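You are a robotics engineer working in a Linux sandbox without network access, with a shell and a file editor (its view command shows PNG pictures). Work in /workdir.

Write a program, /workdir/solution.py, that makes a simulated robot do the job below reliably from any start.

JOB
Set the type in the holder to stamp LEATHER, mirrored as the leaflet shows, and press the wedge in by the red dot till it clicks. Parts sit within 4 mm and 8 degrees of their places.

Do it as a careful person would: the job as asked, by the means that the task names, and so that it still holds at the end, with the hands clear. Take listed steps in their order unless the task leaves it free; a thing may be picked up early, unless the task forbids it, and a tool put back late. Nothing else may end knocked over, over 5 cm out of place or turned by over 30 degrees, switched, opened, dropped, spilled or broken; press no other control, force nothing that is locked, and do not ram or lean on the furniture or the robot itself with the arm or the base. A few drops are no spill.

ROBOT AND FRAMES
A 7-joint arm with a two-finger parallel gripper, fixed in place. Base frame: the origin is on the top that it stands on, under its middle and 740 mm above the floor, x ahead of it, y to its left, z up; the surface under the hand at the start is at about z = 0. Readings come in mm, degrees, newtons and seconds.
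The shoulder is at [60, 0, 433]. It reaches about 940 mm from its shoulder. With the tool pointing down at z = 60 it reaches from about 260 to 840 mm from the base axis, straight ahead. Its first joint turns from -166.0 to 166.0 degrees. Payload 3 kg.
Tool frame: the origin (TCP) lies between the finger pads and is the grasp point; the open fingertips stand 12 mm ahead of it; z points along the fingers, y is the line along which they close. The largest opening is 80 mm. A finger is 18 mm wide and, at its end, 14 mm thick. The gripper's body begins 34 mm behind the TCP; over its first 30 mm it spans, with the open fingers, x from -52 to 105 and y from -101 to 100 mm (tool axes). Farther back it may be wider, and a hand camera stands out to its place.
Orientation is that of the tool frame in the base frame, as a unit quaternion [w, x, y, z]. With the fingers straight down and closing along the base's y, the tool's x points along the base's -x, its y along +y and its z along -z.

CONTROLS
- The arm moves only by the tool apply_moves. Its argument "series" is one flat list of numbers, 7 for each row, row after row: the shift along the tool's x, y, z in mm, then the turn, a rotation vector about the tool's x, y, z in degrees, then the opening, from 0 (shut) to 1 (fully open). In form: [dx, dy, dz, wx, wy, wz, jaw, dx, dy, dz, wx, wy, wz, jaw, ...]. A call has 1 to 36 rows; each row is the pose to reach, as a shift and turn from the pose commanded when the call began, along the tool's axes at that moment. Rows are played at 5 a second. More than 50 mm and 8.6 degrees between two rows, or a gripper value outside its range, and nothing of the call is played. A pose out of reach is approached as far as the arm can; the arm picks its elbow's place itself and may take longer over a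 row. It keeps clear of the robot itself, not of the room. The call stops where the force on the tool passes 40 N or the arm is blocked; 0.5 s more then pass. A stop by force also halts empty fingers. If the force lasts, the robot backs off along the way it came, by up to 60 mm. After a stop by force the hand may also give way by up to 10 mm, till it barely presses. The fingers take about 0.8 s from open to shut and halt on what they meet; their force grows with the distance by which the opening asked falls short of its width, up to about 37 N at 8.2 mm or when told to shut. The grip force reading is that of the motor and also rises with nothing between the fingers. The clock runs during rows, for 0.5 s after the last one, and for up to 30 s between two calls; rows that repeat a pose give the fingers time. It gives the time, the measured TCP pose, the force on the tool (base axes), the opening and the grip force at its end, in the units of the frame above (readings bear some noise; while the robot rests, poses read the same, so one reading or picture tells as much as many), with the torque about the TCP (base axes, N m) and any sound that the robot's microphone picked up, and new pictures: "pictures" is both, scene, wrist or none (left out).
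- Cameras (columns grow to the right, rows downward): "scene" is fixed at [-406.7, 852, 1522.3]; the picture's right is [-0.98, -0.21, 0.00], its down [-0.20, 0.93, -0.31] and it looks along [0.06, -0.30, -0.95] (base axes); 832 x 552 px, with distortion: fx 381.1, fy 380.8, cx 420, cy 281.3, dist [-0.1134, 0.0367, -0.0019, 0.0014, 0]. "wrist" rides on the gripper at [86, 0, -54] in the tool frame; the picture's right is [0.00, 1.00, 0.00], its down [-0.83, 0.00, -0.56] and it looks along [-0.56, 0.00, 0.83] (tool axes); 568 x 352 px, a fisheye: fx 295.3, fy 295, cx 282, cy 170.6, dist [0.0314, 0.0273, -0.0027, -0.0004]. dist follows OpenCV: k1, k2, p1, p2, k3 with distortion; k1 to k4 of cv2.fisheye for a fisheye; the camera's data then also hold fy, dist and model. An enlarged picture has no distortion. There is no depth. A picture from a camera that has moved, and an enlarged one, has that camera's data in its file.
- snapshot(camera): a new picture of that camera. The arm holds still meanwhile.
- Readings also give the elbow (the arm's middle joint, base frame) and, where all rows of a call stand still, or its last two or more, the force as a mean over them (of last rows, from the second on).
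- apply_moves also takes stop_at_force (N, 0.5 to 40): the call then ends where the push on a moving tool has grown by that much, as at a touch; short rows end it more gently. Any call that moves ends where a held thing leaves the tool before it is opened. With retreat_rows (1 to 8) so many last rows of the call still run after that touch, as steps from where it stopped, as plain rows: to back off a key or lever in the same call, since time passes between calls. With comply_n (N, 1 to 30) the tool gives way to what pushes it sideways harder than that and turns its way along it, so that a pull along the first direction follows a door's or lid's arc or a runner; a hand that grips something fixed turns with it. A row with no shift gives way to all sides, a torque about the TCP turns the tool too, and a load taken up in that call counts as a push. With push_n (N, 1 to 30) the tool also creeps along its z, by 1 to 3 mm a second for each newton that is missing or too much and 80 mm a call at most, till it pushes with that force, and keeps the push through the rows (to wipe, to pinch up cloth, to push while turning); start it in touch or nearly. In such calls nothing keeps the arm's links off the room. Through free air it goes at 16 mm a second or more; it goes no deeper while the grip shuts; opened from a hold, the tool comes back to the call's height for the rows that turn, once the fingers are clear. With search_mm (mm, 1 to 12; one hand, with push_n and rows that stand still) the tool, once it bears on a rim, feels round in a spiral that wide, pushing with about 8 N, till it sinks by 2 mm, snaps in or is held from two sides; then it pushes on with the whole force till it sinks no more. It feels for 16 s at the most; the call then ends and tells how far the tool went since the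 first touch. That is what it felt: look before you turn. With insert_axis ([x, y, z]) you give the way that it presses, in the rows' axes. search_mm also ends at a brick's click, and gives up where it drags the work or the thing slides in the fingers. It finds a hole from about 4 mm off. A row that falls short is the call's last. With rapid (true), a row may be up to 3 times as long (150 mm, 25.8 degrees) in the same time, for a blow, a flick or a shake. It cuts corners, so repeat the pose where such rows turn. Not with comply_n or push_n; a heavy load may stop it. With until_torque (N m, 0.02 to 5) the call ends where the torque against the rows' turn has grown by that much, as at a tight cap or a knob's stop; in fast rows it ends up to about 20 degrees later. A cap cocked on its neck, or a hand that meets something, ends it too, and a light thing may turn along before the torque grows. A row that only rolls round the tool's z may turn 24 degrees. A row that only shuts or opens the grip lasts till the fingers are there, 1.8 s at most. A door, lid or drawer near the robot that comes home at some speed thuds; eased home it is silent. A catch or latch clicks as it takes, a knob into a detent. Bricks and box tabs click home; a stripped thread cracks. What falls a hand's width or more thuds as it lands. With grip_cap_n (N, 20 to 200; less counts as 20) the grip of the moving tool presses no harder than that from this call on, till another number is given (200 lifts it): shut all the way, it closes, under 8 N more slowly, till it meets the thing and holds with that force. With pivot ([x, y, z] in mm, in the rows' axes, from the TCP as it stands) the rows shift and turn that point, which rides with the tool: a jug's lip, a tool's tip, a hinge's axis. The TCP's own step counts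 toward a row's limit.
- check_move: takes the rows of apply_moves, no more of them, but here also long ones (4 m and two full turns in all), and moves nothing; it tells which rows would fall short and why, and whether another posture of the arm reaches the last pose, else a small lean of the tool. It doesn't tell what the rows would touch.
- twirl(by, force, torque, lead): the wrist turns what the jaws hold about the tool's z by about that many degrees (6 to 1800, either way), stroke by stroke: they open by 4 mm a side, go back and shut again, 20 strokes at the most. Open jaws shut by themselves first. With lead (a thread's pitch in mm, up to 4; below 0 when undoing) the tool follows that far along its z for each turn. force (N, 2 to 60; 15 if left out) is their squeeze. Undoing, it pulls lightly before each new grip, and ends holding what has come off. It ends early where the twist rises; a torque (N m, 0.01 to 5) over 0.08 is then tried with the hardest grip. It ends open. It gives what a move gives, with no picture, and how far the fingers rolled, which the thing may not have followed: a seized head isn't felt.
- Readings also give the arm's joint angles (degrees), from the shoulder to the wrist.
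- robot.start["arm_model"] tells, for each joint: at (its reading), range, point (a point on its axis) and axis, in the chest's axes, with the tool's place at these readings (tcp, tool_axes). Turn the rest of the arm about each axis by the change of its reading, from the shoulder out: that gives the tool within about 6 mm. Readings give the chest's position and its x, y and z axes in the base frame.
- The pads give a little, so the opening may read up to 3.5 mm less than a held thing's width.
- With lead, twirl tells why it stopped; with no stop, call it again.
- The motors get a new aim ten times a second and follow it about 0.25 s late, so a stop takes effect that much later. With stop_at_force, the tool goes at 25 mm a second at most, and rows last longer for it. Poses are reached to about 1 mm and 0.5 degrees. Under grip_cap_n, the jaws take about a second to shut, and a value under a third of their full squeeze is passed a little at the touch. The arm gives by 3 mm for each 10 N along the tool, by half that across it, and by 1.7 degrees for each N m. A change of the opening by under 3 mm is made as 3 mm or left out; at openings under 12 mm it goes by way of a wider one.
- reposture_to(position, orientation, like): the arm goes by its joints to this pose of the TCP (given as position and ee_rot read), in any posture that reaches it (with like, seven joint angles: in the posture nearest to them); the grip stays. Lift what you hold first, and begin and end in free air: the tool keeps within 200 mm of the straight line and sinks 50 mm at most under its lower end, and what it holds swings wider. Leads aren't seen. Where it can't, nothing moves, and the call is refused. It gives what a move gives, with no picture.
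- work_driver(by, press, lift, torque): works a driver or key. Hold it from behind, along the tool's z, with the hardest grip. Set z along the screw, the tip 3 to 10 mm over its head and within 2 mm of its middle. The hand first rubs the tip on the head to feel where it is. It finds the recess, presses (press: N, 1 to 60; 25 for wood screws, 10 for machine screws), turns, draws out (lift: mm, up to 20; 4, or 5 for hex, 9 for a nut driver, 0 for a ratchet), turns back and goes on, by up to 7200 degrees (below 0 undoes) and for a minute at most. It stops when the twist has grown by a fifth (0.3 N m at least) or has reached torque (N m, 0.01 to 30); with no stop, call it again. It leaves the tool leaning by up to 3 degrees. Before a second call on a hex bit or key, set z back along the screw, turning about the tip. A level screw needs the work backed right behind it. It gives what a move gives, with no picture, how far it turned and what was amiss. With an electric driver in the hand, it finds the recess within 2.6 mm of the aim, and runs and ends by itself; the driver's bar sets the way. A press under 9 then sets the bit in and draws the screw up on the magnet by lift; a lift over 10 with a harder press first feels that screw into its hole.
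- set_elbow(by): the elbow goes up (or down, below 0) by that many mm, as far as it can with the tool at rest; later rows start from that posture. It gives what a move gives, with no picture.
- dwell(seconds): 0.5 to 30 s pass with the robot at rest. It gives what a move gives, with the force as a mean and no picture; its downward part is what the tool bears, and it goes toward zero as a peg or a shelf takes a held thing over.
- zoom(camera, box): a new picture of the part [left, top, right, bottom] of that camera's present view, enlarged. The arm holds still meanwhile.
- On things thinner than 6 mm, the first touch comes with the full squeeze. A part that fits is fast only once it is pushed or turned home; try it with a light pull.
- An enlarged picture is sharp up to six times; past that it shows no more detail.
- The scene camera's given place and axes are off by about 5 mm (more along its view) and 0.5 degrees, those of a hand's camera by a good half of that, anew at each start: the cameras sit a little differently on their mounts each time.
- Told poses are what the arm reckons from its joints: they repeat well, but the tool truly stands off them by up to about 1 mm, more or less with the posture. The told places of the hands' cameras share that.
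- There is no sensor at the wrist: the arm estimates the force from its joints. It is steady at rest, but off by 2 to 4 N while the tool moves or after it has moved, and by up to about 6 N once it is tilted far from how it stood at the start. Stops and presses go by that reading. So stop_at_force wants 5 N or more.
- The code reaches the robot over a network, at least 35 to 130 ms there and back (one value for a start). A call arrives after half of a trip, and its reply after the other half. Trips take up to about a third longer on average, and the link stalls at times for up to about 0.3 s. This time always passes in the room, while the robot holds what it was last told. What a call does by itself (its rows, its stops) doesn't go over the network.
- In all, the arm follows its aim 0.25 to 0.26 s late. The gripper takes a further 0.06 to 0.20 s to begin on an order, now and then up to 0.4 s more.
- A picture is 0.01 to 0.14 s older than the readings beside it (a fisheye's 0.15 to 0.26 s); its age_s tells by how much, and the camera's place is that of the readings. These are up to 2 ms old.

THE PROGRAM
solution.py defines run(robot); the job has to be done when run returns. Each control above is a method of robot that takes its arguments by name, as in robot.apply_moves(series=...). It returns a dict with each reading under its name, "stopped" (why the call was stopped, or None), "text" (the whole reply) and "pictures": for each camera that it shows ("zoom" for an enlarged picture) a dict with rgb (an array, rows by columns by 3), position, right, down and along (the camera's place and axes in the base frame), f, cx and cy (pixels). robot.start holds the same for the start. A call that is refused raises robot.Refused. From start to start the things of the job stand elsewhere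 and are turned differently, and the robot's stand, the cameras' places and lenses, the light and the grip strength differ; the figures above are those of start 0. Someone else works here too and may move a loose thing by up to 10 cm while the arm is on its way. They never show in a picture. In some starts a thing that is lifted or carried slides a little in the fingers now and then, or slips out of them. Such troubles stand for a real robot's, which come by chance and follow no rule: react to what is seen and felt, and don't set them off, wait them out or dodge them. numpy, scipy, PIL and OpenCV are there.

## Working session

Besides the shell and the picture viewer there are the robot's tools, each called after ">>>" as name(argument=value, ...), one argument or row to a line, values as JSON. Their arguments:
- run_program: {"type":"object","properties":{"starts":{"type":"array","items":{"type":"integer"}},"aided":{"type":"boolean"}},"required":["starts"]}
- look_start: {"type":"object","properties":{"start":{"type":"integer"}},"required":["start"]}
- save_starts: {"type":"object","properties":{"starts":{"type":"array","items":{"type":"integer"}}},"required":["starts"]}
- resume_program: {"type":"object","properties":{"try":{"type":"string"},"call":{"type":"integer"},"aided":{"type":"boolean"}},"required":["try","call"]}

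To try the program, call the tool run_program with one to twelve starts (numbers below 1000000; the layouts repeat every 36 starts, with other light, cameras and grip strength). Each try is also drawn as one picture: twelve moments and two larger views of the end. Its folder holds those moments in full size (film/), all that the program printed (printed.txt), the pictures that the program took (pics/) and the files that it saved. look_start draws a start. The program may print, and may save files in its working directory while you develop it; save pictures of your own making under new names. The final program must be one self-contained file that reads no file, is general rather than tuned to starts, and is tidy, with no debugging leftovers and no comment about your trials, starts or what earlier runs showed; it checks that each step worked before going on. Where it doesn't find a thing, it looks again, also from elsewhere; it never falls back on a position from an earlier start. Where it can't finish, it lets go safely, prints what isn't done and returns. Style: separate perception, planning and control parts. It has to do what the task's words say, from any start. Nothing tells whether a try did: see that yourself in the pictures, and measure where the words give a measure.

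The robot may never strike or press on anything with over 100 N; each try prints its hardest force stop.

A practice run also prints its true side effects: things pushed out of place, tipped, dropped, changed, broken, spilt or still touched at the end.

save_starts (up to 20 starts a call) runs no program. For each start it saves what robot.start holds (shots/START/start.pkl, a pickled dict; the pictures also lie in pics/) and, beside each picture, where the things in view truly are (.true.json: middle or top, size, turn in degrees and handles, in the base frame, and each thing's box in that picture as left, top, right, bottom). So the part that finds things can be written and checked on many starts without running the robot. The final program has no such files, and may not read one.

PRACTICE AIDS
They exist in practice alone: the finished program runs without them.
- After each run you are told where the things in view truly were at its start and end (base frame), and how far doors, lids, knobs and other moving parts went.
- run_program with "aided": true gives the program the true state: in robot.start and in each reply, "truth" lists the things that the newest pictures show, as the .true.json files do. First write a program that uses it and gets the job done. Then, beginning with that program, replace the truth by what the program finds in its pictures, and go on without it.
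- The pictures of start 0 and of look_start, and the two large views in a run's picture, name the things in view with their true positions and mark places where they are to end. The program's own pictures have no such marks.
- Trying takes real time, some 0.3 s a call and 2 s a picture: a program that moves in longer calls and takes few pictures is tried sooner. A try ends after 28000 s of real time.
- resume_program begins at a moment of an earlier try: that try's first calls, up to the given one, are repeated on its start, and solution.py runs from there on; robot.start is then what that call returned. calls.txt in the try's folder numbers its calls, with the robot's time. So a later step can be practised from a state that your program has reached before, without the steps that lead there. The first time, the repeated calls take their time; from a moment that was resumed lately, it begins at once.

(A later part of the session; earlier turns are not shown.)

```bash
cd /workdir; cat src/00_base.py src/10_view.py
```

```text
"""Set a line of brass type in its holder and lock it with the wedge.

The file has five parts: geometry and models, perception, planning, control and the job itself.
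Lengths are in mm and angles in degrees; a pose is a 4 x 4 matrix in the base frame.
"""
import contextlib
import copy
import functools
import itertools
from dataclasses import dataclass, field, replace

import cv2
import numpy as np
from scipy import ndimage
from scipy.optimize import least_squares, minimize
from scipy.sparse.csgraph import dijkstra
from scipy.spatial import ConvexHull
from scipy.spatial.transform import Rotation

WEDGE = "wedge"
UNREAD = "unread type"
LINE = [*"LEATHER", WEDGE]


class Setback(Exception):
    """A step did not work, but a fresh look and another attempt may still do it."""


class Slipped(Setback):
    """The held part has left the fingers."""


class Bumped(Setback):
    """The arm has met something on its way."""


class Refusal(Setback):
    """The robot has refused a move; nothing has moved."""


class OutOfReach(Setback):
    """The arm has fallen short of a pose."""


class GiveUp(Exception):
    """The job cannot be finished."""


# ======================================================================================
# Geometry and models
# ======================================================================================

AXES = np.r_[np.eye(3), -np.eye(3)]
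UP = AXES[2]


def pose(rotation=None, position=(0, 0, 0)):
    matrix = np.eye(4)
    if rotation is not None:
        matrix[:3, :3] = rotation
    matrix[:3, 3] = position
    return matrix


def shift(x=0.0, y=0.0, z=0.0):
    return pose(position=(x, y, z))


def turn(axis, degrees):
    return pose(Rotation.from_euler(axis, degrees, degrees=True).as_matrix())


def flat_pose(x, y, yaw, z=0.0):
    return shift(x, y, z) @ turn("z", yaw)


def from_vector(six):
    """The pose that a shift and a rotation vector describe."""
    return pose(Rotation.from_rotvec(six[3:], degrees=True).as_matrix(), six[:3])


def to_vector(matrix):
    return np.r_[matrix[:3, 3], Rotation.from_matrix(matrix[:3, :3]).as_rotvec(degrees=True)]


def inverse(matrix):
    return pose(matrix[:3, :3].T, -matrix[:3, :3].T @ matrix[:3, 3])


def carry(matrix, points):
    """Points given in a pose's frame, in the frame that the pose is given in."""
    return np.asarray(points, float) @ matrix[:3, :3].T + matrix[:3, 3]


def heading(vector):
    return np.degrees(np.arctan2(vector[1], vector[0]))


def wrap(degrees):
    return (degrees + 180.0) % 360.0 - 180.0


def gap_between(first, second):
    """How far two poses lie apart: (mm, degrees)."""
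    six = to_vector(inverse(first) @ second)
    return np.linalg.norm(six[:3]), np.linalg.norm(six[3:])


def box_corners(low, high):
    return np.array(list(itertools.product(*zip(low, high))), float)


def tool_pose(position, yaw, tilt=0.0):
    """Fingers down and the hand camera facing along yaw; a positive tilt raises the camera."""
    return shift(*position) @ turn("z", yaw) @ turn("y", 180.0 + tilt)


# The holder: origin on the table under its middle, x from the red dot to the line's first letter.
PLATE_HALF = (99.0, 40.0)
PLATE_TOP = 14.0
SCREWS = np.array([(x, y, 14.3) for x in (-88.0, 88.0) for y in (-29.0, 29.0)])
SCREW_RADIUS = 4.0
DOT = np.array([-85.0, 0.0, 14.3])
RAIL_HALF = (69.0, 17.0)
RAIL_TOP = 33.0
CHANNEL_HALF = (59.5, 9.5)
CHANNEL_FLOOR = 24.0

# A part: origin in the middle of its foot, x along the line, y towards the top of its letter.
DEPTH = 18.0
BODY_HEIGHT = 21.0
FACE_HEIGHT = 23.0
WEDGE_FOOT = 10.0
WEDGE_TAPER = 6.0
WIDTHS = {"L": 12.5, "E": 13.5, "A": 16.5, "T": 14.5, "H": 15.5, "R": 15.0,
          "F": 13.0, "P": 14.0, "K": 16.0, WEDGE: 16.0, UNREAD: 14.5}

# The letters as they are cast, mirrored: the middle lines of their strokes.
STROKE = 2.4
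GLYPHS = {
    "L": [[(3.85, 7.4), (3.85, -6.2), (-5.05, -6.2)]],
    "E": [[(-5.55, 6.2), (4.35, 6.2), (4.35, -6.2), (-5.55, -6.2)], [(4.35, 0), (-4.3, 0)]],
    "A": [[(-6.25, -7.25), (-0.45, 6.5), (0.45, 6.5), (6.25, -7.25)], [(-4.2, -2.8), (4.2, -2.8)]],
    "T": [[(-6.05, 6.2), (6.05, 6.2)], [(0, 6.2), (0, -7.4)]],
    "H": [[(-5.35, 7.4), (-5.35, -7.4)], [(5.35, 7.4), (5.35, -7.4)], [(-5.35, 0), (5.35, 0)]],
    "R": [[(5.1, -7.4), (5.1, 6.2), (-1.4, 6.2), (-4.5, 4.3), (-4.5, 1.5), (-1.4, -0.35), (5.1, -0.35)],
          [(-0.4, -0.35), (-5.7, -6.9)]],
    "F": [[(-5.3, 6.2), (4.1, 6.2), (4.1, -7.4)], [(4.1, 0), (-4.05, 0)]],
    "P": [[(4.6, -7.4), (4.6, 6.2), (-1.7, 6.2), (-4.55, 4.3), (-4.55, 1.3), (-1.7, -0.6), (4.6, -0.6)]],
    "K": [[(5.6, 7.4), (5.6, -7.4)], [(5.6, -0.7), (-5.8, 6.85)], [(1.7, 1.5), (-6.3, -7.0)]],
}

# The leaflet: origin on the table under the middle of its front edge, y towards its back.
BOARD_HALF = 210.0
BOARD_LENGTH = 303.0
BOARD_LEAN = 29.0
LEAFLET_DEPTH = 193.0
DRAWINGS = [  # shade and outline on the board
    (0.25, [(-186, 236), (-72, 222), (-78, 178), (-192, 192)]),
    (0.25, [(-55, 103), (61, 88), (55, 42), (-61, 57)]),
    (0.25, [(74, 91), (196, 91), (196, 40), (74, 40)]),
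    (0.55, [(-65, 217), (63, 202), (55, 143), (-65, 143)]),
    (0.55, [(68, 217), (199, 200), (199, 143), (68, 143)]),
    (0.55, [(-177, 84), (-68, 70), (-68, 8), (-190, 8)]),
]
BOARD = turn("x", 90.0 - BOARD_LEAN)

# The deck of the robot's own stand, which overhangs the table.
STAND = ((-195.0, -129.0, 70.0), (149.0, 214.0, 100.0))

# The hand, in the tool frame.
FINGER_TIP = 12.0
FINGER_HALF = 9.0
FINGER_THICKNESS = 14.0
FULL_OPENING = 80.0
HAND_CAMERA = shift(86, 0, -54) @ turn("y", -34.1)


@dataclass(eq=False)
class Part:
    """A piece of type or the wedge.

    Of a part that is not yet measured only the place is known; the pose of a doubtful one is a best guess.
    """
    name: str
    pose: np.ndarray
    width: float
    measured: bool = True
    doubtful: bool = False

    @property
    def size(self):
        return np.array([self.width, DEPTH, BODY_HEIGHT if self.name == WEDGE else FACE_HEIGHT])

    @property
    def centre(self):
        return carry(self.pose, (0, 0, self.size[2] / 2))

    @property
    def up(self):
        """The part's own axis that points most nearly upward."""
        return AXES[np.argmax(AXES @ self.pose[2, :3])]

    @property
    def upright(self):
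        return self.measured and not self.doubtful and self.pose[2, 2] > 0.95

    @property
    def bounds(self):
        """Two opposite corners of a box that holds the part, in its own frame."""
        half = self.size / 2 if self.measured else np.array([14.0, 14.0, 12.0])
        return (0, 0, self.size[2] / 2) - half, (0, 0, self.size[2] / 2) + half

    @property
    def corners(self):
        return carry(self.pose, box_corners(*self.bounds))

    @property
    def bottom(self):
        return self.corners[:, 2].min()

    @property
    def outline(self):
        """The corners of the part's true shape, in its own frame."""
        low, high = self.bounds
        if self.name != WEDGE or not self.measured:
            return box_corners(low, high)
        foot = box_corners((-WEDGE_FOOT / 2, low[1], 0), (WEDGE_FOOT / 2, high[1], 0))[::2]
        return np.r_[foot, box_corners(low + (0, 0, WEDGE_TAPER), high)]

    def moved(self, new_pose):
        return Part(self.name, new_pose, self.width)

    def resting(self, up, x, y, yaw, ground=0.0):
        """The part at rest with this axis of its own upward and its centre over x, y."""
        across = np.roll(np.abs(up), 1)
        laid = pose([across, np.cross(up, across), up]) @ shift(z=-self.size[2] / 2)
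        return self.moved(flat_pose(x, y, yaw, ground + np.abs(up) @ self.size / 2) @ laid)


def unmeasured(name, centre):
    """A part of which only the colour and the rough place are known."""
    name = WEDGE if name == WEDGE else UNREAD
    part = Part(name, np.eye(4), WIDTHS[name], measured=False)
    return replace(part, pose=shift(*centre - part.centre))


def place_in_line(index):
    """Where along the channel the part of this index stands when the line is closed up."""
    widths = [WIDTHS[name] for name in LINE]
    return CHANNEL_HALF[0] - sum(widths[:index]) - widths[index] / 2


def set_part(holder, index):
    """The part of this index as it is to stand in the holder."""
    return Part(LINE[index], holder @ shift(place_in_line(index), 0, CHANNEL_FLOOR), WIDTHS[LINE[index]])


def apart(first, second):
    return np.linalg.norm(first.centre - second.centre)


@dataclass
class Bench:
    """What is known of the work place."""
    holder: np.ndarray = None
    leaflet: np.ndarray = None
    loose: list = field(default_factory=list)
    line: list = field(default_factory=list)
    table_points: list = field(default_factory=list)

    def ground(self, points):
        """The height of the table or the holder at these places."""
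        away = np.abs(carry(inverse(self.holder), points)[..., :2])
        return np.select([(away < half).all(-1) for half in (CHANNEL_HALF, RAIL_HALF, PLATE_HALF)],
                         [CHANNEL_FLOOR, RAIL_TOP, PLATE_TOP], 0.0)

    def relief(self, points, parts):
        """The same, with those of the parts that stand upright."""
        heights = self.ground(points)
        for part in filter(lambda part: part.upright, parts):
            covered = (np.abs(carry(inverse(part.pose), points)[..., :2]) < part.size[:2] / 2).all(-1)
            heights[covered] = part.bottom + BODY_HEIGHT
        return heights

    def swap(self, old, new):
        """Replace what is known of a loose part; either may be None."""
        self.loose = [part for part in self.loose if part is not old] + [new] * (new is not None)
        return new


# ======================================================================================
# Perception
# ======================================================================================

class View:
    """A picture with its camera. Colours are kept as logarithms, relative to the table's."""

    def __init__(self, picture, mount=np.eye(4), white=0.0):
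        self.rgb = picture["rgb"]
        self.tones = (np.log(self.rgb + 6.0) - white).astype(np.float32)
        self.table_tones = np.percentile(self.tones[::8, ::8], 70, axis=(0, 1))
        self.glare = (self.rgb[..., :2] > 244).all(-1)
        self.size = np.array(self.rgb.shape[1::-1])
        self.lens, self.bend = picture.get("model"), picture.get("dist")
        self.focal = np.array([picture["f"], picture.get("fy", picture["f"])])
        self.middle = np.array([picture["cx"], picture["cy"]])
        axes = Rotation.from_matrix(np.c_[picture["right"], picture["down"], picture["along"]])
        self.told = pose(axes.as_matrix(), picture["position"])
        self.camera = self.told @ mount

    @property
    def eye(self):
        return self.camera[:3, 3]

    def _fisheye(self, angle):
        return angle * np.polyval([*self.bend[::-1], 1.0], angle ** 2)

    def project(self, points, camera=None):
        """The pixels of points; those far off the camera's axis are put outside the picture."""
        local = carry(inverse(self.camera if camera is None else camera), points)
        flat = local[..., :2] / np.maximum(local[..., 2:], 1e-3)
        radius = np.linalg.norm(flat, axis=-1, keepdims=True) + 1e-9
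        if self.lens == "fisheye":
            flat = flat * self._fisheye(np.arctan(radius)) / radius
        elif self.lens:
            k1, k2, p1, p2, k3 = self.bend
            flat = (flat * np.polyval([k3, k2, k1, 1.0], radius ** 2)
                    + 2 * flat.prod(-1, keepdims=True) * (p1, p2) + (radius ** 2 + 2 * flat ** 2) * (p2, p1))
        return np.where(radius < 3.0, flat * self.focal + self.middle, -1000.0)

    def rays(self, pixels):
        """The directions in which the hand camera sees these pixels."""
        flat = (np.asarray(pixels, float) - self.middle) / self.focal
        if self.lens == "fisheye":
            radius = np.linalg.norm(flat, axis=-1, keepdims=True) + 1e-9
            angles = np.linspace(0, 1.4, 400)
            flat = flat * np.tan(np.interp(radius, self._fisheye(angles), angles)) / radius
        rays = np.concatenate([flat, np.ones_like(flat[..., :1])], axis=-1) @ self.camera[:3, :3].T
        return rays / np.linalg.norm(rays, axis=-1, keepdims=True)

    def on_level(self, pixels, height):
        rays = self.rays(pixels)
        return self.eye + rays * (height - self.eye[2]) / np.minimum(rays[..., 2:], -1e-3)

    def covers(self, pixels, border=1.0):
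        return ((pixels >= border) & (pixels <= self.size - 1 - border)).all(-1)

    def sample(self, points, image=None):
        """The colours at a grid of points, and which of the points lie in the picture."""
        pixels = self.project(points).astype(np.float32)
        image = self.tones if image is None else image
        return cv2.remap(image, pixels, None, cv2.INTER_LINEAR, borderMode=cv2.BORDER_REPLICATE), self.covers(pixels)

    def box_around(self, points):
        """The square of the picture to enlarge for a good sight of these points, or None."""
        pixels = self.project(points)
        if not self.covers(pixels.mean(0), 4):
            return None
        half = np.clip(np.ptp(pixels, axis=0).max() / 2, 30, self.size.min() / 2)
        middle = np.clip((pixels.min(0) + pixels.max(0)) / 2, half, self.size - half)
        return [int(edge) for edge in (*(middle - half), *(middle + half))]


def grid(frame, half_x, half_y, step):
    """Points that cover a rectangle round the frame's origin; columns run along x, rows along y."""
    columns, rows = int(half_x / step), int(half_y / step)
    x, y = np.meshgrid(np.arange(-columns, columns + 1) * step, np.arange(-rows, rows + 1) * step)
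    return carry(frame, np.stack([x, y, np.zeros_like(x)], axis=-1))


def warmth(tones):
    return tones[..., 0] - tones[..., 2]


def redness(tones):
    return tones[..., 0] - tones[..., 1]


def yellowness(tones):
    return tones[..., 1] - tones[..., 2]


def filtered(image, kernel):
    return cv2.filter2D(image.astype(np.float32), -1, kernel.astype(np.float32), borderType=cv2.BORDER_REPLICATE)


def holder_candidates(view, count=3):
    """Where the picture shows something like a brown plate with a dark middle, best first."""
    step = 4.0
    points = grid(shift(200, 0, 20), 700, 850, step)
    tones, seen = view.sample(points)
    local = grid(np.eye(4), 125, 125, step)
    best, best_yaw = np.full(seen.shape, -1.0), np.zeros(seen.shape)
    for yaw in range(0, 180, 6):
        away = np.abs(carry(turn("z", -yaw), local)[..., :2])
        plate, rails = (away < PLATE_HALF).all(-1), (away < RAIL_HALF).all(-1)
        window = (away < np.add(PLATE_HALF, 14)).all(-1)
        window = window / window.sum()
        score = 0.0
        for image, pattern, noise in ((tones.mean(-1), -1.0 * plate - 0.4 * rails, 0.12),
                                      (warmth(tones), 1.0 * (plate & ~rails), 0.06)):
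            pattern = pattern - (pattern * window).sum()
            pattern = pattern * window / np.sqrt((pattern ** 2 * window).sum())
            spread = np.maximum(filtered(image ** 2, window) - filtered(image, window) ** 2, 0)
            score = score + filtered(image, pattern) / np.sqrt(spread + noise ** 2) / 2
        score[filtered(seen, plate / plate.sum()) < 0.9] = -1
        best_yaw[score > best] = yaw
        best = np.maximum(best, score)
    candidates = []
    while len(candidates) < count and best.max() > 0.38:
        peak = np.unravel_index(best.argmax(), best.shape)
        candidates.append(flat_pose(*points[peak][:2], best_yaw[peak]))
        best[np.linalg.norm(points - points[peak], axis=-1) < 60] = -1
    return candidates


def find_screw(view, centre, reach):
    """The middle of a grey screw head near centre that stands out from the brown all round it, or None."""
    step, radius = 0.25, SCREW_RADIUS
    points = grid(shift(*centre), reach + radius + 4, reach + radius + 4, step)
    tones, seen = view.sample(points)
    image = cv2.GaussianBlur(-warmth(tones), (0, 0), 0.4 / step)
    local = grid(np.eye(4), radius + 3.5, radius + 3.5, step)
    distance, sector = np.linalg.norm(local, axis=-1), heading(local.T).T // 60 % 6
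    inner = distance < radius - 1
    rings = [(np.abs(distance - radius - 2.4) < 1) & (sector == number) for number in range(6)]
    inside = filtered(image, inner / inner.sum())
    around = np.array([filtered(image, ring / ring.sum()) for ring in rings])
    score = inside - around.max(0)
    score[(filtered(~seen, distance < radius + 3) > 0.5) | (np.linalg.norm(points - centre, axis=-1) > reach)] = 0
    peak = np.unravel_index(score.argmax(), score.shape)
    if score[peak] < 0.22:
        return None
    rim = np.median(around, axis=0)[peak]
    disc = (image > (inside[peak] + rim) / 2) & (np.linalg.norm(points - points[peak], axis=-1) < radius + 2)
    disc = points[ndimage.binary_closing(disc, np.ones((7, 7)))]
    if not 0.7 < len(disc) * step ** 2 / (np.pi * radius ** 2) < 1.45:
        return None
    narrow, wide = np.linalg.eigvalsh(np.cov(disc[:, :2].T))
    return disc.mean(0) if wide < 1.5 * narrow else None


def find_screws(view, holder, reach):
    """The holder's screws that show near their expected places: (in the holder, as seen)."""
    found = [(screw, find_screw(view, carry(holder, screw), reach)) for screw in SCREWS]
    return [(screw, seen) for screw, seen in found if seen is not None]


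def holder_from_screws(view, screws):
    """The holder's pose, but for a half turn, if at least three screws were found and they agree."""
    if len(screws) < 3:
        return None
    local, seen = np.array(screws)[:, :, :2].transpose(1, 0, 2) @ (1, 1j)
    spin = np.vdot(local - local.mean(), seen - seen.mean()) / np.vdot(local - local.mean(), local - local.mean())
    origin = seen.mean() - spin * local.mean()
    if np.abs(origin + spin * local - seen).max() > 1.8 or abs(abs(spin) - 1) > 0.01 + 14 / view.eye[2]:
        return None
    return flat_pose(origin.real, origin.imag, np.angle(spin, deg=True))


def dot_area(view, holder):
    """How many mm2 of red show about where the holder's red dot should be."""
    tones, seen = view.sample(grid(holder @ shift(*DOT), 11, 11, 1.0))
    return (seen & (redness(tones) - yellowness(tones) > 0.3)).sum()


def calibrate(sightings, holder):
    """How the hand camera really sits, and the holder's pose, from screws seen in several views."""
    marks = [(view, np.array([screw for screw, _ in screws]), view.project([seen for _, seen in screws]))
             for view, screws in sightings]

    def misses(values):
        mount, placed = from_vector(values[:6]), holder @ flat_pose(*values[6:])
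        errors = [(view.project(carry(placed, screws), view.told @ mount) - pixels).ravel()
                  * np.linalg.norm(view.eye - holder[:3, 3]) / view.focal[0] for view, screws, pixels in marks]
        return np.concatenate([*errors, values[:3] / 12, values[3:6] / 1.2])

    values = least_squares(misses, np.zeros(9), loss="soft_l1", f_scale=0.5).x
    return from_vector(values[:6]), holder @ flat_pose(*values[6:])


def table_white(view, holder):
    """The colour of the table beside the holder."""
    tones, seen = view.sample(grid(holder, 170, 110, 4))
    return np.median(tones[seen], axis=0)


def find_leaflet(view, holder, side):
    """The leaflet's pose on this side of the holder, found by the pattern of its drawings, or None."""
    spots = grid(shift(0, 135), 200, 125, 12).reshape(-1, 3)
    shades = np.zeros(len(spots))
    for shade, outline in DRAWINGS:
        inside = [cv2.pointPolygonTest(np.float32(outline), tuple(spot[:2]), False) > 0 for spot in spots]
        shades[inside] = 1 - shade
    spots = carry(BOARD, spots)
    image = cv2.GaussianBlur(warmth(view.tones) - view.tones.mean(-1), (0, 0), 2.0)

    def placed(values):
        return holder @ turn("z", side) @ flat_pose(*values)

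    def match(guesses):
        samples, seen = view.sample(np.array([carry(placed(values), spots) for values in guesses]), image)
        weights = seen / (seen.sum(1, keepdims=True) + 1e-9)
        first, second = (series - (series * weights).sum(1, keepdims=True) for series in (samples, shades[None]))
        spread = np.sqrt((first ** 2 * weights).sum(1) * (second ** 2 * weights).sum(1)) + 0.005
        return (first * second * weights).sum(1) / spread * np.minimum(1, seen.mean(1) / 0.7)

    guesses = list(itertools.product(range(-210, 211, 15), range(80, 291, 12), range(-28, 29, 7)))
    best = min((minimize(lambda values: -match([values])[0], guesses[index], method="Nelder-Mead",
                         options={"initial_simplex": guesses[index] + np.eye(4, 3) * (8, 8, 4), "xatol": 0.5})
                for index in np.argsort(match(guesses))[-3:]), key=lambda result: result.fun)
    return placed(best.x) if -best.fun > 0.58 else None
```

```bash
cd /workdir; cat src/11_parts.py src/20_kin.py
```

```text
def brassiness(tones):
    """From -1 to 1: how surely a colour is that of brass."""
    return np.clip((yellowness(tones) - redness(tones) - 0.13) / 0.07, -1, 1)


def wedginess(tones):
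    """From -1 to 1: how surely a colour is that of the wedge."""
    return np.clip((redness(tones) - yellowness(tones) - 0.3) / 0.15, -1, 1)


def softened(view, place, blur):
    """The picture's colours, blurred by that many mm as seen at the place."""
    scale = view.focal[0] / np.linalg.norm(view.eye - place)
    return cv2.GaussianBlur(view.tones, (0, 0), max(0.6, blur * scale))


def silhouettes(view, shapes):
    """The pixels that convex shapes, each given by its corners, cover."""
    mask = np.zeros(view.size[::-1], np.uint8)
    for pixels in map(view.project, shapes):
        if (pixels > -1000).all():
            cv2.fillConvexPoly(mask, cv2.convexHull(np.int32(pixels.round())), 1)
    return mask > 0


def known_colours(view, bench, parts, play):
    """The pixels whose colour the red dot or one of these parts accounts for."""
    shapes = [carry(part.pose, box_corners(*part.bounds + np.array([[-play], [play]]))) for part in parts]
    return silhouettes(view, [*shapes, carry(bench.holder, DOT + box_corners((-8, -8, 0), (8, 8, 0)))])


def part_colours(view):
    """The pixels of a whole picture that have the colour of brass or of the wedge."""
    tones = cv2.GaussianBlur(view.tones, (0, 0), 0.8)
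    return np.maximum(brassiness(tones), wedginess(tones)) > 0


def shows(view, part):
    """Whether there is something of a part's colour where the part should be."""
    covered = silhouettes(view, [part.corners])
    return (part_colours(view) & covered).sum() > 0.08 * covered.sum()


def on_work_table(view, place, bench):
    """Whether a place lies in the open, with the holder or the table's own colour round it."""
    ring = place + [carry(turn("z", angle), [(30, 0, -10), (42, 0, -10), (54, 0, -10)]) for angle in range(0, 360, 15)]
    tones, seen = view.sample(ring)
    foreign = ((np.abs(redness(tones)) > 0.12) | (np.abs(yellowness(tones)) > 0.15)) & seen
    foreign &= (np.abs(carry(inverse(bench.holder), ring)[..., :2]) > np.add(PLATE_HALF, 15)).any(-1)
    under_stand = (np.clip(place, *STAND) == place)[:2].all()
    return foreign.sum() < 0.28 * seen.sum() and not under_stand


def unexplained(view, bench):
    """Parts on the table or the holder that the picture shows and that are not yet known, the largest first."""
    mask = part_colours(view) & ~known_colours(view, bench, bench.loose + bench.line, 3.5)
    mask = cv2.morphologyEx(np.uint8(mask), cv2.MORPH_CLOSE, np.ones((5, 5)))
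    count, labels, sizes, middles = cv2.connectedComponentsWithStats(mask)
    blobs = []
    for label in range(1, count):
        places = [view.on_level(middles[label], level + 10) for level in (RAIL_TOP, CHANNEL_FLOOR, PLATE_TOP, 0)]
        place = next((place for place in places if bench.ground(place) > place[2] - 11), places[-1])
        distance = np.linalg.norm(place - view.eye)
        area = sizes[label, cv2.CC_STAT_AREA] * (distance / view.focal[0]) ** 2
        if 25 < area < 2500 and distance < 620 and on_work_table(view, place, bench):
            tones = view.tones[labels == label]
            mere_reflection = np.percentile(tones[:, 0], 90) < view.table_tones[0] - 1.1
            if not mere_reflection:
                blobs.append((area, unmeasured(WEDGE if wedginess(tones).mean() > 0 else UNREAD, place)))
    return [part for _, part in sorted(blobs, key=lambda blob: -blob[0])]


@functools.lru_cache(maxsize=None)
def face_images(name, step):
    """The raised letter and the shoulder under it, as images with this many mm to the pixel."""
    x, y, _ = grid(np.eye(4), WIDTHS[name] / 2, DEPTH / 2, step).transpose(2, 0, 1)
    letter = np.zeros(x.shape, np.float32)
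    for line in GLYPHS[name]:
        for number, (start, end) in enumerate(zip(line, line[1:])):
            way = complex(*end) - complex(*start)
            local = (x + 1j * y - complex(*start)) * abs(way) / way
            depth = np.min([local.real + (STROKE / 2 if number else 0), abs(way) - local.real,
                            STROKE / 2 - np.abs(local.imag)], axis=0)
            letter = np.maximum(letter, np.clip(depth / step + 0.5, 0, 1)).astype(np.float32)
    return letter, np.ones_like(letter)


def face_pattern(name, step, slant):
    """How bright a letter's face looks from a slant; the walls of its strokes lie between light and dark."""
    letter, shoulder = face_images(name, step)

    def sunk(image, share):
        offset = slant * share * (FACE_HEIGHT - BODY_HEIGHT) / step
        return cv2.warpAffine(image, np.c_[np.eye(2), offset], image.shape[::-1])

    return np.maximum(letter, 0.4 * np.max([sunk(letter, 0.5), sunk(letter, 1), 1 - sunk(shoulder, 1)], axis=0))


def match_faces(view, light, face, reach, step, names, spins):
    """For each letter, its best match near the face's frame: (score, name, frame), the best first."""
    best = {name: (-1.0, name, face) for name in names}
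    for spin in spins:
        frame = face @ turn("z", spin)
        image, _ = view.sample(grid(frame, reach + DEPTH / 2, reach + DEPTH / 2, step), light)
        eye = carry(inverse(frame), view.eye)
        for name in names:
            scores = cv2.matchTemplate(image, face_pattern(name, step, eye[:2] / eye[2]), cv2.TM_CCOEFF_NORMED)
            peak = np.unravel_index(scores.argmax(), scores.shape)
            if scores[peak] > best[name][0]:
                best[name] = scores[peak], name, frame @ shift(*((peak - (np.array(scores.shape) - 1) / 2) * step)[::-1])
    return sorted(best.values(), key=lambda match: -match[0])


def looks_cast(view, tones, name, face):
    """Whether bright brass strokes stand on a dark, grey shoulder where this letter would be."""
    step, eye = 0.25, carry(inverse(face), view.eye)
    pattern = face_pattern(name, step, eye[:2] / eye[2])
    points = grid(face, WIDTHS[name] / 2, DEPTH / 2, step)
    samples, glare = view.sample(points, tones)[0], view.sample(points, np.uint8(view.glare))[0]
    brass, strokes, shoulder = brassiness(samples), pattern > 0.9, pattern < 0.1
    return (np.where(glare, 1, brass)[strokes].mean() > 0.2 and np.maximum(brass, wedginess(samples))[shoulder].mean() < 0
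            and samples[strokes, 1].mean() - samples[shoulder, 1].mean() > 0.4)


def read_face(view, face, reach, names=GLYPHS, spins=range(0, 360, 10)):
    """The type whose face shows near this frame, and how well it matches; (None, 0) if that is not clear."""
    eye = carry(inverse(face), view.eye)
    if eye[2] < 0.4 * np.linalg.norm(eye):
        return None, 0.0
    tones = softened(view, face[:3, 3], 0.2)
    light = tones[..., :2].mean(-1)
    matches = [match_faces(view, light, frame, 1.0, 0.2, [name], range(-7, 8))[0]
               for _, name, frame in match_faces(view, light, face, reach, 0.5, names, spins)[:3]]
    matches = sorted((match for match in matches if looks_cast(view, tones, *match[1:])), key=lambda match: -match[0])
    (score, name, frame), (second, _, _) = (matches + [(0.0, None, None)] * 2)[:2]
    if score < 0.68 or score - second < 0.05:
        return None, 0.0
    return Part(name, frame @ shift(z=-FACE_HEIGHT), WIDTHS[name]), score


def skin(part, count):
    """Points spread over the triangles of a part's surface, and each one's share of the outward area."""
    hull = ConvexHull(part.outline)
    first, second, third = hull.points[hull.simplices].transpose(1, 0, 2)[:, :, None]
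    shares = (np.mgrid[:count, :count].reshape(2, -1, 1) + 1 / 3) / count
    shares = np.where(shares.sum(0) > 1, 1 - shares, shares)
    areas = np.linalg.norm(np.cross(second - first, third - first), axis=-1) / 2 / count ** 2
    return first + shares[0] * (second - first) + shares[1] * (third - first), hull.equations[:, :3] * areas


class BlockFit:
    """Lays a part's shape over pictures so that it covers as much of its colour, and as little else, as it can."""

    FLAT_MOVES, ALL_MOVES = (0, 1, 5), range(6)
    MAP_HALF, MAP_STEP = 50.0, 0.5

    def __init__(self, views, place, red, bench, others):
        self.views, self.place, self.evidence, self.shadows = views, place, {}, {}
        relief = bench.relief(grid(shift(*place), self.MAP_HALF, self.MAP_HALF, self.MAP_STEP), others)
        self.solid = ndimage.minimum_filter(np.float32(relief), 7) - 1.5
        rails = carry(bench.holder, box_corners((*np.negative(RAIL_HALF), PLATE_TOP), (*RAIL_HALF, RAIL_TOP)))
        for view in views:
            tones, free = softened(view, place, 0.25), ~known_colours(view, bench, others, 0.5)
            sides = np.maximum(wedginess(tones) if red else brassiness(tones), view.glare - np.float32(1))
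            dark = np.clip((view.table_tones[1] - tones[..., 1] - 0.7) / 0.15, -1, 1)
            dark[silhouettes(view, [rails]) & (dark > 0)] = 0
            scale = view.focal[0] / np.linalg.norm(view.eye - place)
            for count, blur in ((4, 1.5), (9, 0.5)):
                self.evidence[view, count] = [cv2.GaussianBlur(np.where(free, image, np.minimum(image, 0)), (0, 0), blur * scale)
                                              for image in (sides, sides if red else np.maximum(sides, dark))]
            slope = (view.eye - place)[1::-1] / (view.eye - place)[2] / self.MAP_STEP
            self.shadows[view] = np.max([ndimage.shift(self.solid, -rise * slope, order=0, mode="nearest") - rise
                                         for rise in range(0, 34)], axis=0)

    def _under(self, heights, points):
        """Which points lie under a map of heights."""
        cells = (points[..., :2] - self.place[:2] + self.MAP_HALF) / self.MAP_STEP
        return points[..., 2] < cv2.remap(heights, np.float32(cells), None, cv2.INTER_NEAREST,
                                          borderMode=cv2.BORDER_REPLICATE)

    def cover(self, part, poses, count=9):
        """For each pose: the evidence under what shows of the shape, and that area, both in mm2 per picture."""
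        points, areas = skin(part, count)
        ends = np.repeat(np.abs(areas[:, 2]) > 0.9 * np.linalg.norm(areas, axis=1), count ** 2)
        points = points.reshape(-1, 3) @ poses[:, :3, :3].transpose(0, 2, 1) + poses[:, None, :3, 3]
        total = np.zeros((2, len(poses)))
        for view in self.views:
            sight = view.eye - points.mean(1)
            sight = np.einsum("na,nab->nb", sight / np.linalg.norm(sight, axis=1, keepdims=True), poses[:, :3, :3])
            weights = np.repeat(np.maximum(sight @ areas.T, 0), count ** 2, axis=1)
            weights *= ~self._under(self.shadows[view], points)
            for image, chosen in zip(self.evidence[view, count], (~ends, ends)):
                samples, seen = view.sample(points[:, chosen], image)
                total += (samples * seen * weights[:, chosen]).sum(1), weights[:, chosen].sum(1)
        total /= len(self.views)
        total[0] -= self._under(self.solid, points) @ np.repeat(np.linalg.norm(areas, axis=1), count ** 2)
        return total

    def climb(self, part, moves=FLAT_MOVES):
        """The best fit near the part's present pose, and its score."""
        units = np.diag([1, 1, 1, 4, 4, 4])[list(moves)]
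        units = np.r_[units, -units]
        steps = np.array([np.zeros(6), *units, *(a + b for a, b in itertools.combinations(units, 2) if any(a + b))])
        for size in (1.5, 0.6, 0.25):
            changes = np.array([from_vector(step * size) for step in steps])
            for _ in range(8):
                poses = shift(*part.centre) @ changes @ shift(*-part.centre) @ part.pose
                scores = self.cover(part, poses)[0]
                part = part.moved(poses[scores.argmax()])
                if scores.argmax() == 0:
                    break
        return scores.max(), part

    def search(self, shape, up, places, reach):
        """Good fits of the shape at rest with this axis upward, near one of the places on the ground."""
        offsets = grid(np.eye(4), reach, reach, 3.0).reshape(-1, 3)
        fits = []
        for quarter in range(4 if shape.name == WEDGE and not up[2] else 2):
            poses = np.array([shape.resting(up, *place[:2], quarter * 90 + yaw, place[2]).pose
                              for place in places for yaw in range(0, 90, 15)])
            poses = np.repeat(poses[None], len(offsets), axis=0)
            poses[:, :, :3, 3] += offsets[:, None]
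            poses = poses.reshape(-1, 4, 4)
            fits.append(self.climb(shape.moved(poses[self.cover(shape, poses, 4)[0].argmax()])))
        return fits

    def search_leaning(self, shape, centre):
        """Good fits of the shape in any attitude, near this centre."""
        turns = np.array([pose(each) for each in Rotation.random(400, random_state=0).as_matrix()])
        poses = np.repeat((turns @ shift(z=-shape.size[2] / 2))[:, None], 18, axis=1)
        poses[:, :, :3, 3] += centre + list(itertools.product((-2.5, 0, 2.5), (-2.5, 0, 2.5), (0, 3.5)))
        scores = self.cover(shape, poses.reshape(-1, 4, 4), 4)[0].reshape(len(turns), -1)
        return [self.climb(shape.moved(poses[best, scores[best].argmax()]), self.ALL_MOVES)
                for best in np.argsort(scores.max(1))[-5:]]

    def quality(self, part):
        evidence, area = self.cover(part, part.pose[None])
        return evidence[0] / max(area[0], 50.0)


def same_way(first, second, play=5.0):
    """Whether two poses of a block are nearly the same, but for a half turn about its length."""
    agreement = np.diag(first.pose[:3, :3].T @ second.pose[:3, :3])
    return abs(agreement[0]) > 0.96 and agreement[2] > 0.96 and apart(first, second) < play


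def standing_type(views, grounds):
    """The type that stands on one of these places; with several pictures, two have to agree on it."""
    readings = []
    for ground in grounds:
        parts = [reading for reading in (read_face(view, shift(*ground + FACE_HEIGHT * UP), 12) for view in views)
                 if reading[0]]
        for part, score in parts:
            agreeing = sum(other.name == part.name and same_way(other, part) for other, _ in parts)
            if agreeing >= min(2, len(views)):
                readings.append((agreeing + score, part))
    return max(readings, key=lambda reading: reading[0], default=(0, None))[1]


def oriented_type(fit, block):
    """The type that fills a fitted block, if a picture shows its face or at least its bare foot."""
    flip = shift(z=FACE_HEIGHT) @ turn("x", 180)
    ends = list(itertools.product(fit.views, (block.pose, block.pose @ flip)))
    for view, end in ends:
        part, _ = read_face(view, end @ shift(z=FACE_HEIGHT), 4, spins=(0, 90, 180, 270))
        if part:
            part = part.moved(end @ turn("z", 90 * round(heading(end[:3, :3].T @ part.pose[:3, 0]) / 90)))
            return fit.climb(part.moved(shift(z=block.bottom - part.bottom) @ part.pose))[1]
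    for view, end in ends:
        eye = carry(inverse(end), view.eye)
        tones, seen = view.sample(grid(end, block.width / 2 - 2, DEPTH / 2 - 2, 0.5), softened(view, block.centre, 0.25))
        if -eye[2] > 0.45 * np.linalg.norm(eye) and ((brassiness(tones) > 0) & seen).mean() > 0.93:
            return block.moved(end)
    return None


def identify(views, rough, bench):
    """The part that enlarged pictures show where a roughly known one is, or None if nothing fits them."""
    place, red = rough.centre, rough.name == WEDGE
    others = [part for part in bench.loose + bench.line if part is not rough and (part.measured or not red)]
    sight = (place - views[0].eye) / (place - views[0].eye)[2]
    levels = set(bench.ground(grid(shift(*place), 12, 12, 6)).flat)
    if CHANNEL_FLOOR in levels and bench.line:
        levels.add(CHANNEL_FLOOR + FACE_HEIGHT)
    grounds = [place + sight * (level + 10 - place[2]) - 10 * UP for level in levels]
    part = None if red else standing_type(views, grounds)
    if part and all(apart(part, other) > 9 for other in others):
        return part
    if len(views) < (3 if any(levels) else 2):
        return None
    fit = BlockFit(views, place, red, bench, others)
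    shapes = [Part(WEDGE, np.eye(4), WIDTHS[WEDGE])] if red else [Part(UNREAD, np.eye(4), width) for width in (13, 16)]
    fits = [each for shape in shapes for up in AXES[[0, 1, 2, 5][:3 + red]] for each in fit.search(shape, up, grounds, 6)]
    fits.sort(key=lambda each: -each[0])
    if len(views) > 2:
        leaning = [each for shape in shapes for each in fit.search_leaning(shape, fits[0][1].centre)]
        fits = sorted(fits + [each for each in leaning if each[0] > fits[0][0] + 20], key=lambda each: -each[0])
    score, block = fits[0]
    guess = replace(block, doubtful=True)
    if fit.quality(block) < 0.7:
        return guess if fit.quality(block) > 0.4 else None
    if not red:
        return oriented_type(fit, block) or guess
    rival = next(other_score for other_score, other in fits if not same_way(other, block))
    return block if score - rival > 22 - 6 * (len(views) - 2) else guess


def as_block(view, expected, bench, others=()):
    """The part as its outline places it, or None if no such outline shows about where it is expected."""
    fit = BlockFit([view], expected.centre, expected.name == WEDGE, bench, others)
    _, part = fit.climb(expected)
    return part if same_way(part, expected, 8) and fit.quality(part) > 0.5 else None


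def as_read(view, expected, bench):
    """An upright part as it is seen, or None if it does not stand the right way round where it is expected."""
    if expected.name == WEDGE:
        return as_block(view, expected, bench)
    part, _ = read_face(view, expected.pose @ shift(z=FACE_HEIGHT), 7, spins=(0,))
    return part if part and part.name == expected.name else None


def holder_by_screws(view, holder):
    """The holder's place as this picture's screws show it, which takes out the small errors of the arm."""
    misses = [seen - carry(holder, screw) for screw, seen in find_screws(view, holder, 5)]
    return shift(*np.median(misses, axis=0)) @ holder if misses else holder


def channel_offset(view, stretch):
    """How far to the side the picture shows a stretch of the rails, given by a frame on top of them; or None."""
    step = 0.1
    tones, seen = view.sample(grid(stretch, 12, RAIL_HALF[1] + 5, step), softened(view, stretch[:3, 3], 0.15))
    profile, count = np.median(warmth(tones), axis=1), round(10 / step)
    edges = []
    for side in (profile[:count], profile[::-1][:count]):
        plate, rail = np.median(side[:count // 5]), np.median(side[-count // 5:])
        edges += [np.clip((side - rail) / (plate - rail), 0, 1).sum() * step] if plate - rail > 0.15 else []
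    if len(edges) < 2 or seen.mean() < 0.9 or abs(sum(edges) - 10) > 2.5:
        return None
    return (edges[0] - edges[1]) / 2


# ======================================================================================
# Planning
# ======================================================================================

class Chain:
    """The arm's kinematics, for many postures at once."""

    LIMIT_MARGIN = 5.0

    def __init__(self, start):
        model = start["arm_model"]
        chest = np.array(start["chest position"], float)
        self.reference = np.array(model["at"], float)
        self.low, self.high = np.array(model["range"], float).T + [[self.LIMIT_MARGIN], [-self.LIMIT_MARGIN]]
        self.points = np.array(model["point"], float) + chest
        self.axes = np.array(model["axis"], float)
        self.axes /= np.linalg.norm(self.axes, axis=1, keepdims=True)
        self.cross = np.array([np.cross(np.eye(3), axis) for axis in self.axes])
        self.tool = pose(Rotation.from_matrix(np.array(model["tool_axes"]).T).as_matrix(), model["tcp"] + chest)
        self.shoulder = self.points[0]
        self.ball_links, self.ball_centres, self.ball_radii = map(np.array, zip(*self._balls()))

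    def _balls(self):
        """Balls that cover the moving links: (link, centre in the reference posture, radius)."""
        wrist, along, across = self.points[4], self.axes[4], self.axes[5]
        up = -self.tool[:3, 2]
        over_tool = self.tool[:3, 3] + up * np.dot(wrist - self.tool[:3, 3], up)
        yield from ((2, self.points[2] - self.axes[2] * back, 66) for back in (40, 120))
        yield from ((3, self.points[3] + self.axes[3] * side, 66) for side in (-50, 50))
        yield from ((4, wrist - along * back, 62) for back in (230, 300))
        yield from ((4, wrist - along * back + across * 70, 42) for back in (70, 120, 170))
        yield from ((4, wrist + across * side, 56) for side in (0, 35, 70))
        yield from ((5, over_tool + up * rise, 52) for rise in (-25, 35))
        yield 5, (wrist + over_tool) / 2, 56
        yield 6, carry(self.tool, (0, 0, -130)), 46

    def links(self, joints):
        """How each link has moved from the reference posture: rotations and shifts."""
        angles = np.radians(joints - self.reference)[:, :, None, None]
        steps = np.eye(3) + np.sin(angles) * self.cross + (1 - np.cos(angles)) * (self.cross @ self.cross)
        offsets = self.points - np.einsum("njab,jb->nja", steps, self.points)
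        for j in range(1, 7):
            offsets[:, j] = offsets[:, j - 1] + np.einsum("nab,nb->na", steps[:, j - 1], offsets[:, j])
            steps[:, j] = steps[:, j - 1] @ steps[:, j]
        return steps, offsets

    def _tools(self, rotations, offsets):
        last = np.tile(np.eye(4), (len(rotations), 1, 1))
        last[:, :3, :3], last[:, :3, 3] = rotations[:, 6], offsets[:, 6]
        return last @ self.tool

    def tools(self, joints):
        return self._tools(*self.links(np.atleast_2d(joints)))

    def balls(self, joints):
        rotations, offsets = self.links(joints)
        return (np.einsum("nkab,kb->nka", rotations[:, self.ball_links], self.ball_centres)
                + offsets[:, self.ball_links])

    def solve(self, targets, seeds, rounds=40):
        """Postures near the seeds that reach the target poses, and which of them truly do."""
        joints = np.clip(np.array(seeds, float), self.low, self.high)
        lever = 300.0
        reached = np.zeros(len(joints), bool)
        for _ in range(rounds):
            live = np.flatnonzero(~reached)
            rotations, offsets = self.links(joints[live])
            tools = self._tools(rotations, offsets)
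            twist = Rotation.from_matrix(targets[live, :3, :3] @ tools[:, :3, :3].transpose(0, 2, 1)).as_rotvec()
            error = np.c_[(targets[live, :3, 3] - tools[:, :3, 3]) / lever, twist]
            size = np.linalg.norm(error, axis=1)
            reached[live] = size < 0.002
            if reached.all():
                break
            axes = np.einsum("njab,jb->nja", rotations, self.axes)
            points = np.einsum("njab,jb->nja", rotations, self.points) + offsets
            jacobian = np.concatenate([np.cross(axes, tools[:, None, :3, 3] - points) / lever, axes], axis=2)
            damping = np.eye(6) * (1e-4 + 0.05 * size ** 2)[:, None, None]
            for _ in range(2):
                normal = jacobian.transpose(0, 2, 1) @ jacobian + damping
                step = (jacobian @ np.linalg.solve(normal, error[:, :, None]))[:, :, 0]
                jacobian[((joints[live] <= self.low) & (step < 0)) | ((joints[live] >= self.high) & (step > 0))] = 0
            step *= np.minimum(1, 0.35 / (np.abs(step).max(axis=1, keepdims=True) + 1e-9))
            joints[live] = np.clip(joints[live] + np.degrees(step), self.low, self.high)
        return joints, reached

    def seeds(self, targets, forearm_roll):
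        """Elbow-up postures that roughly face the targets, with the forearm rolled as given."""
        away = targets[:, :3, 3] - 150 * targets[:, :3, 2] - self.shoulder
        reach = np.hypot(away[:, 0], away[:, 1])
        joints = np.zeros((len(targets), 7))
        joints[:, 0] = heading(away.T)
        joints[:, 1] = np.interp(reach, (200, 450, 780), (10, 35, 75))
        joints[:, 3] = np.interp(reach, (200, 450, 780), (165, 135, 55))
        joints[:, 4] = forearm_roll
        joints[:, 5] = 30
        relative = self.tools(joints)[:, :3, :3].transpose(0, 2, 1) @ targets[:, :3, :3]
        spin = np.degrees(np.arctan2(relative[:, 1, 0] - relative[:, 0, 1], relative[:, 0, 0] + relative[:, 1, 1]))
        middle = (self.low[6] + self.high[6]) / 2
        joints[:, 6] = middle + wrap(spin - middle)
        return joints
```

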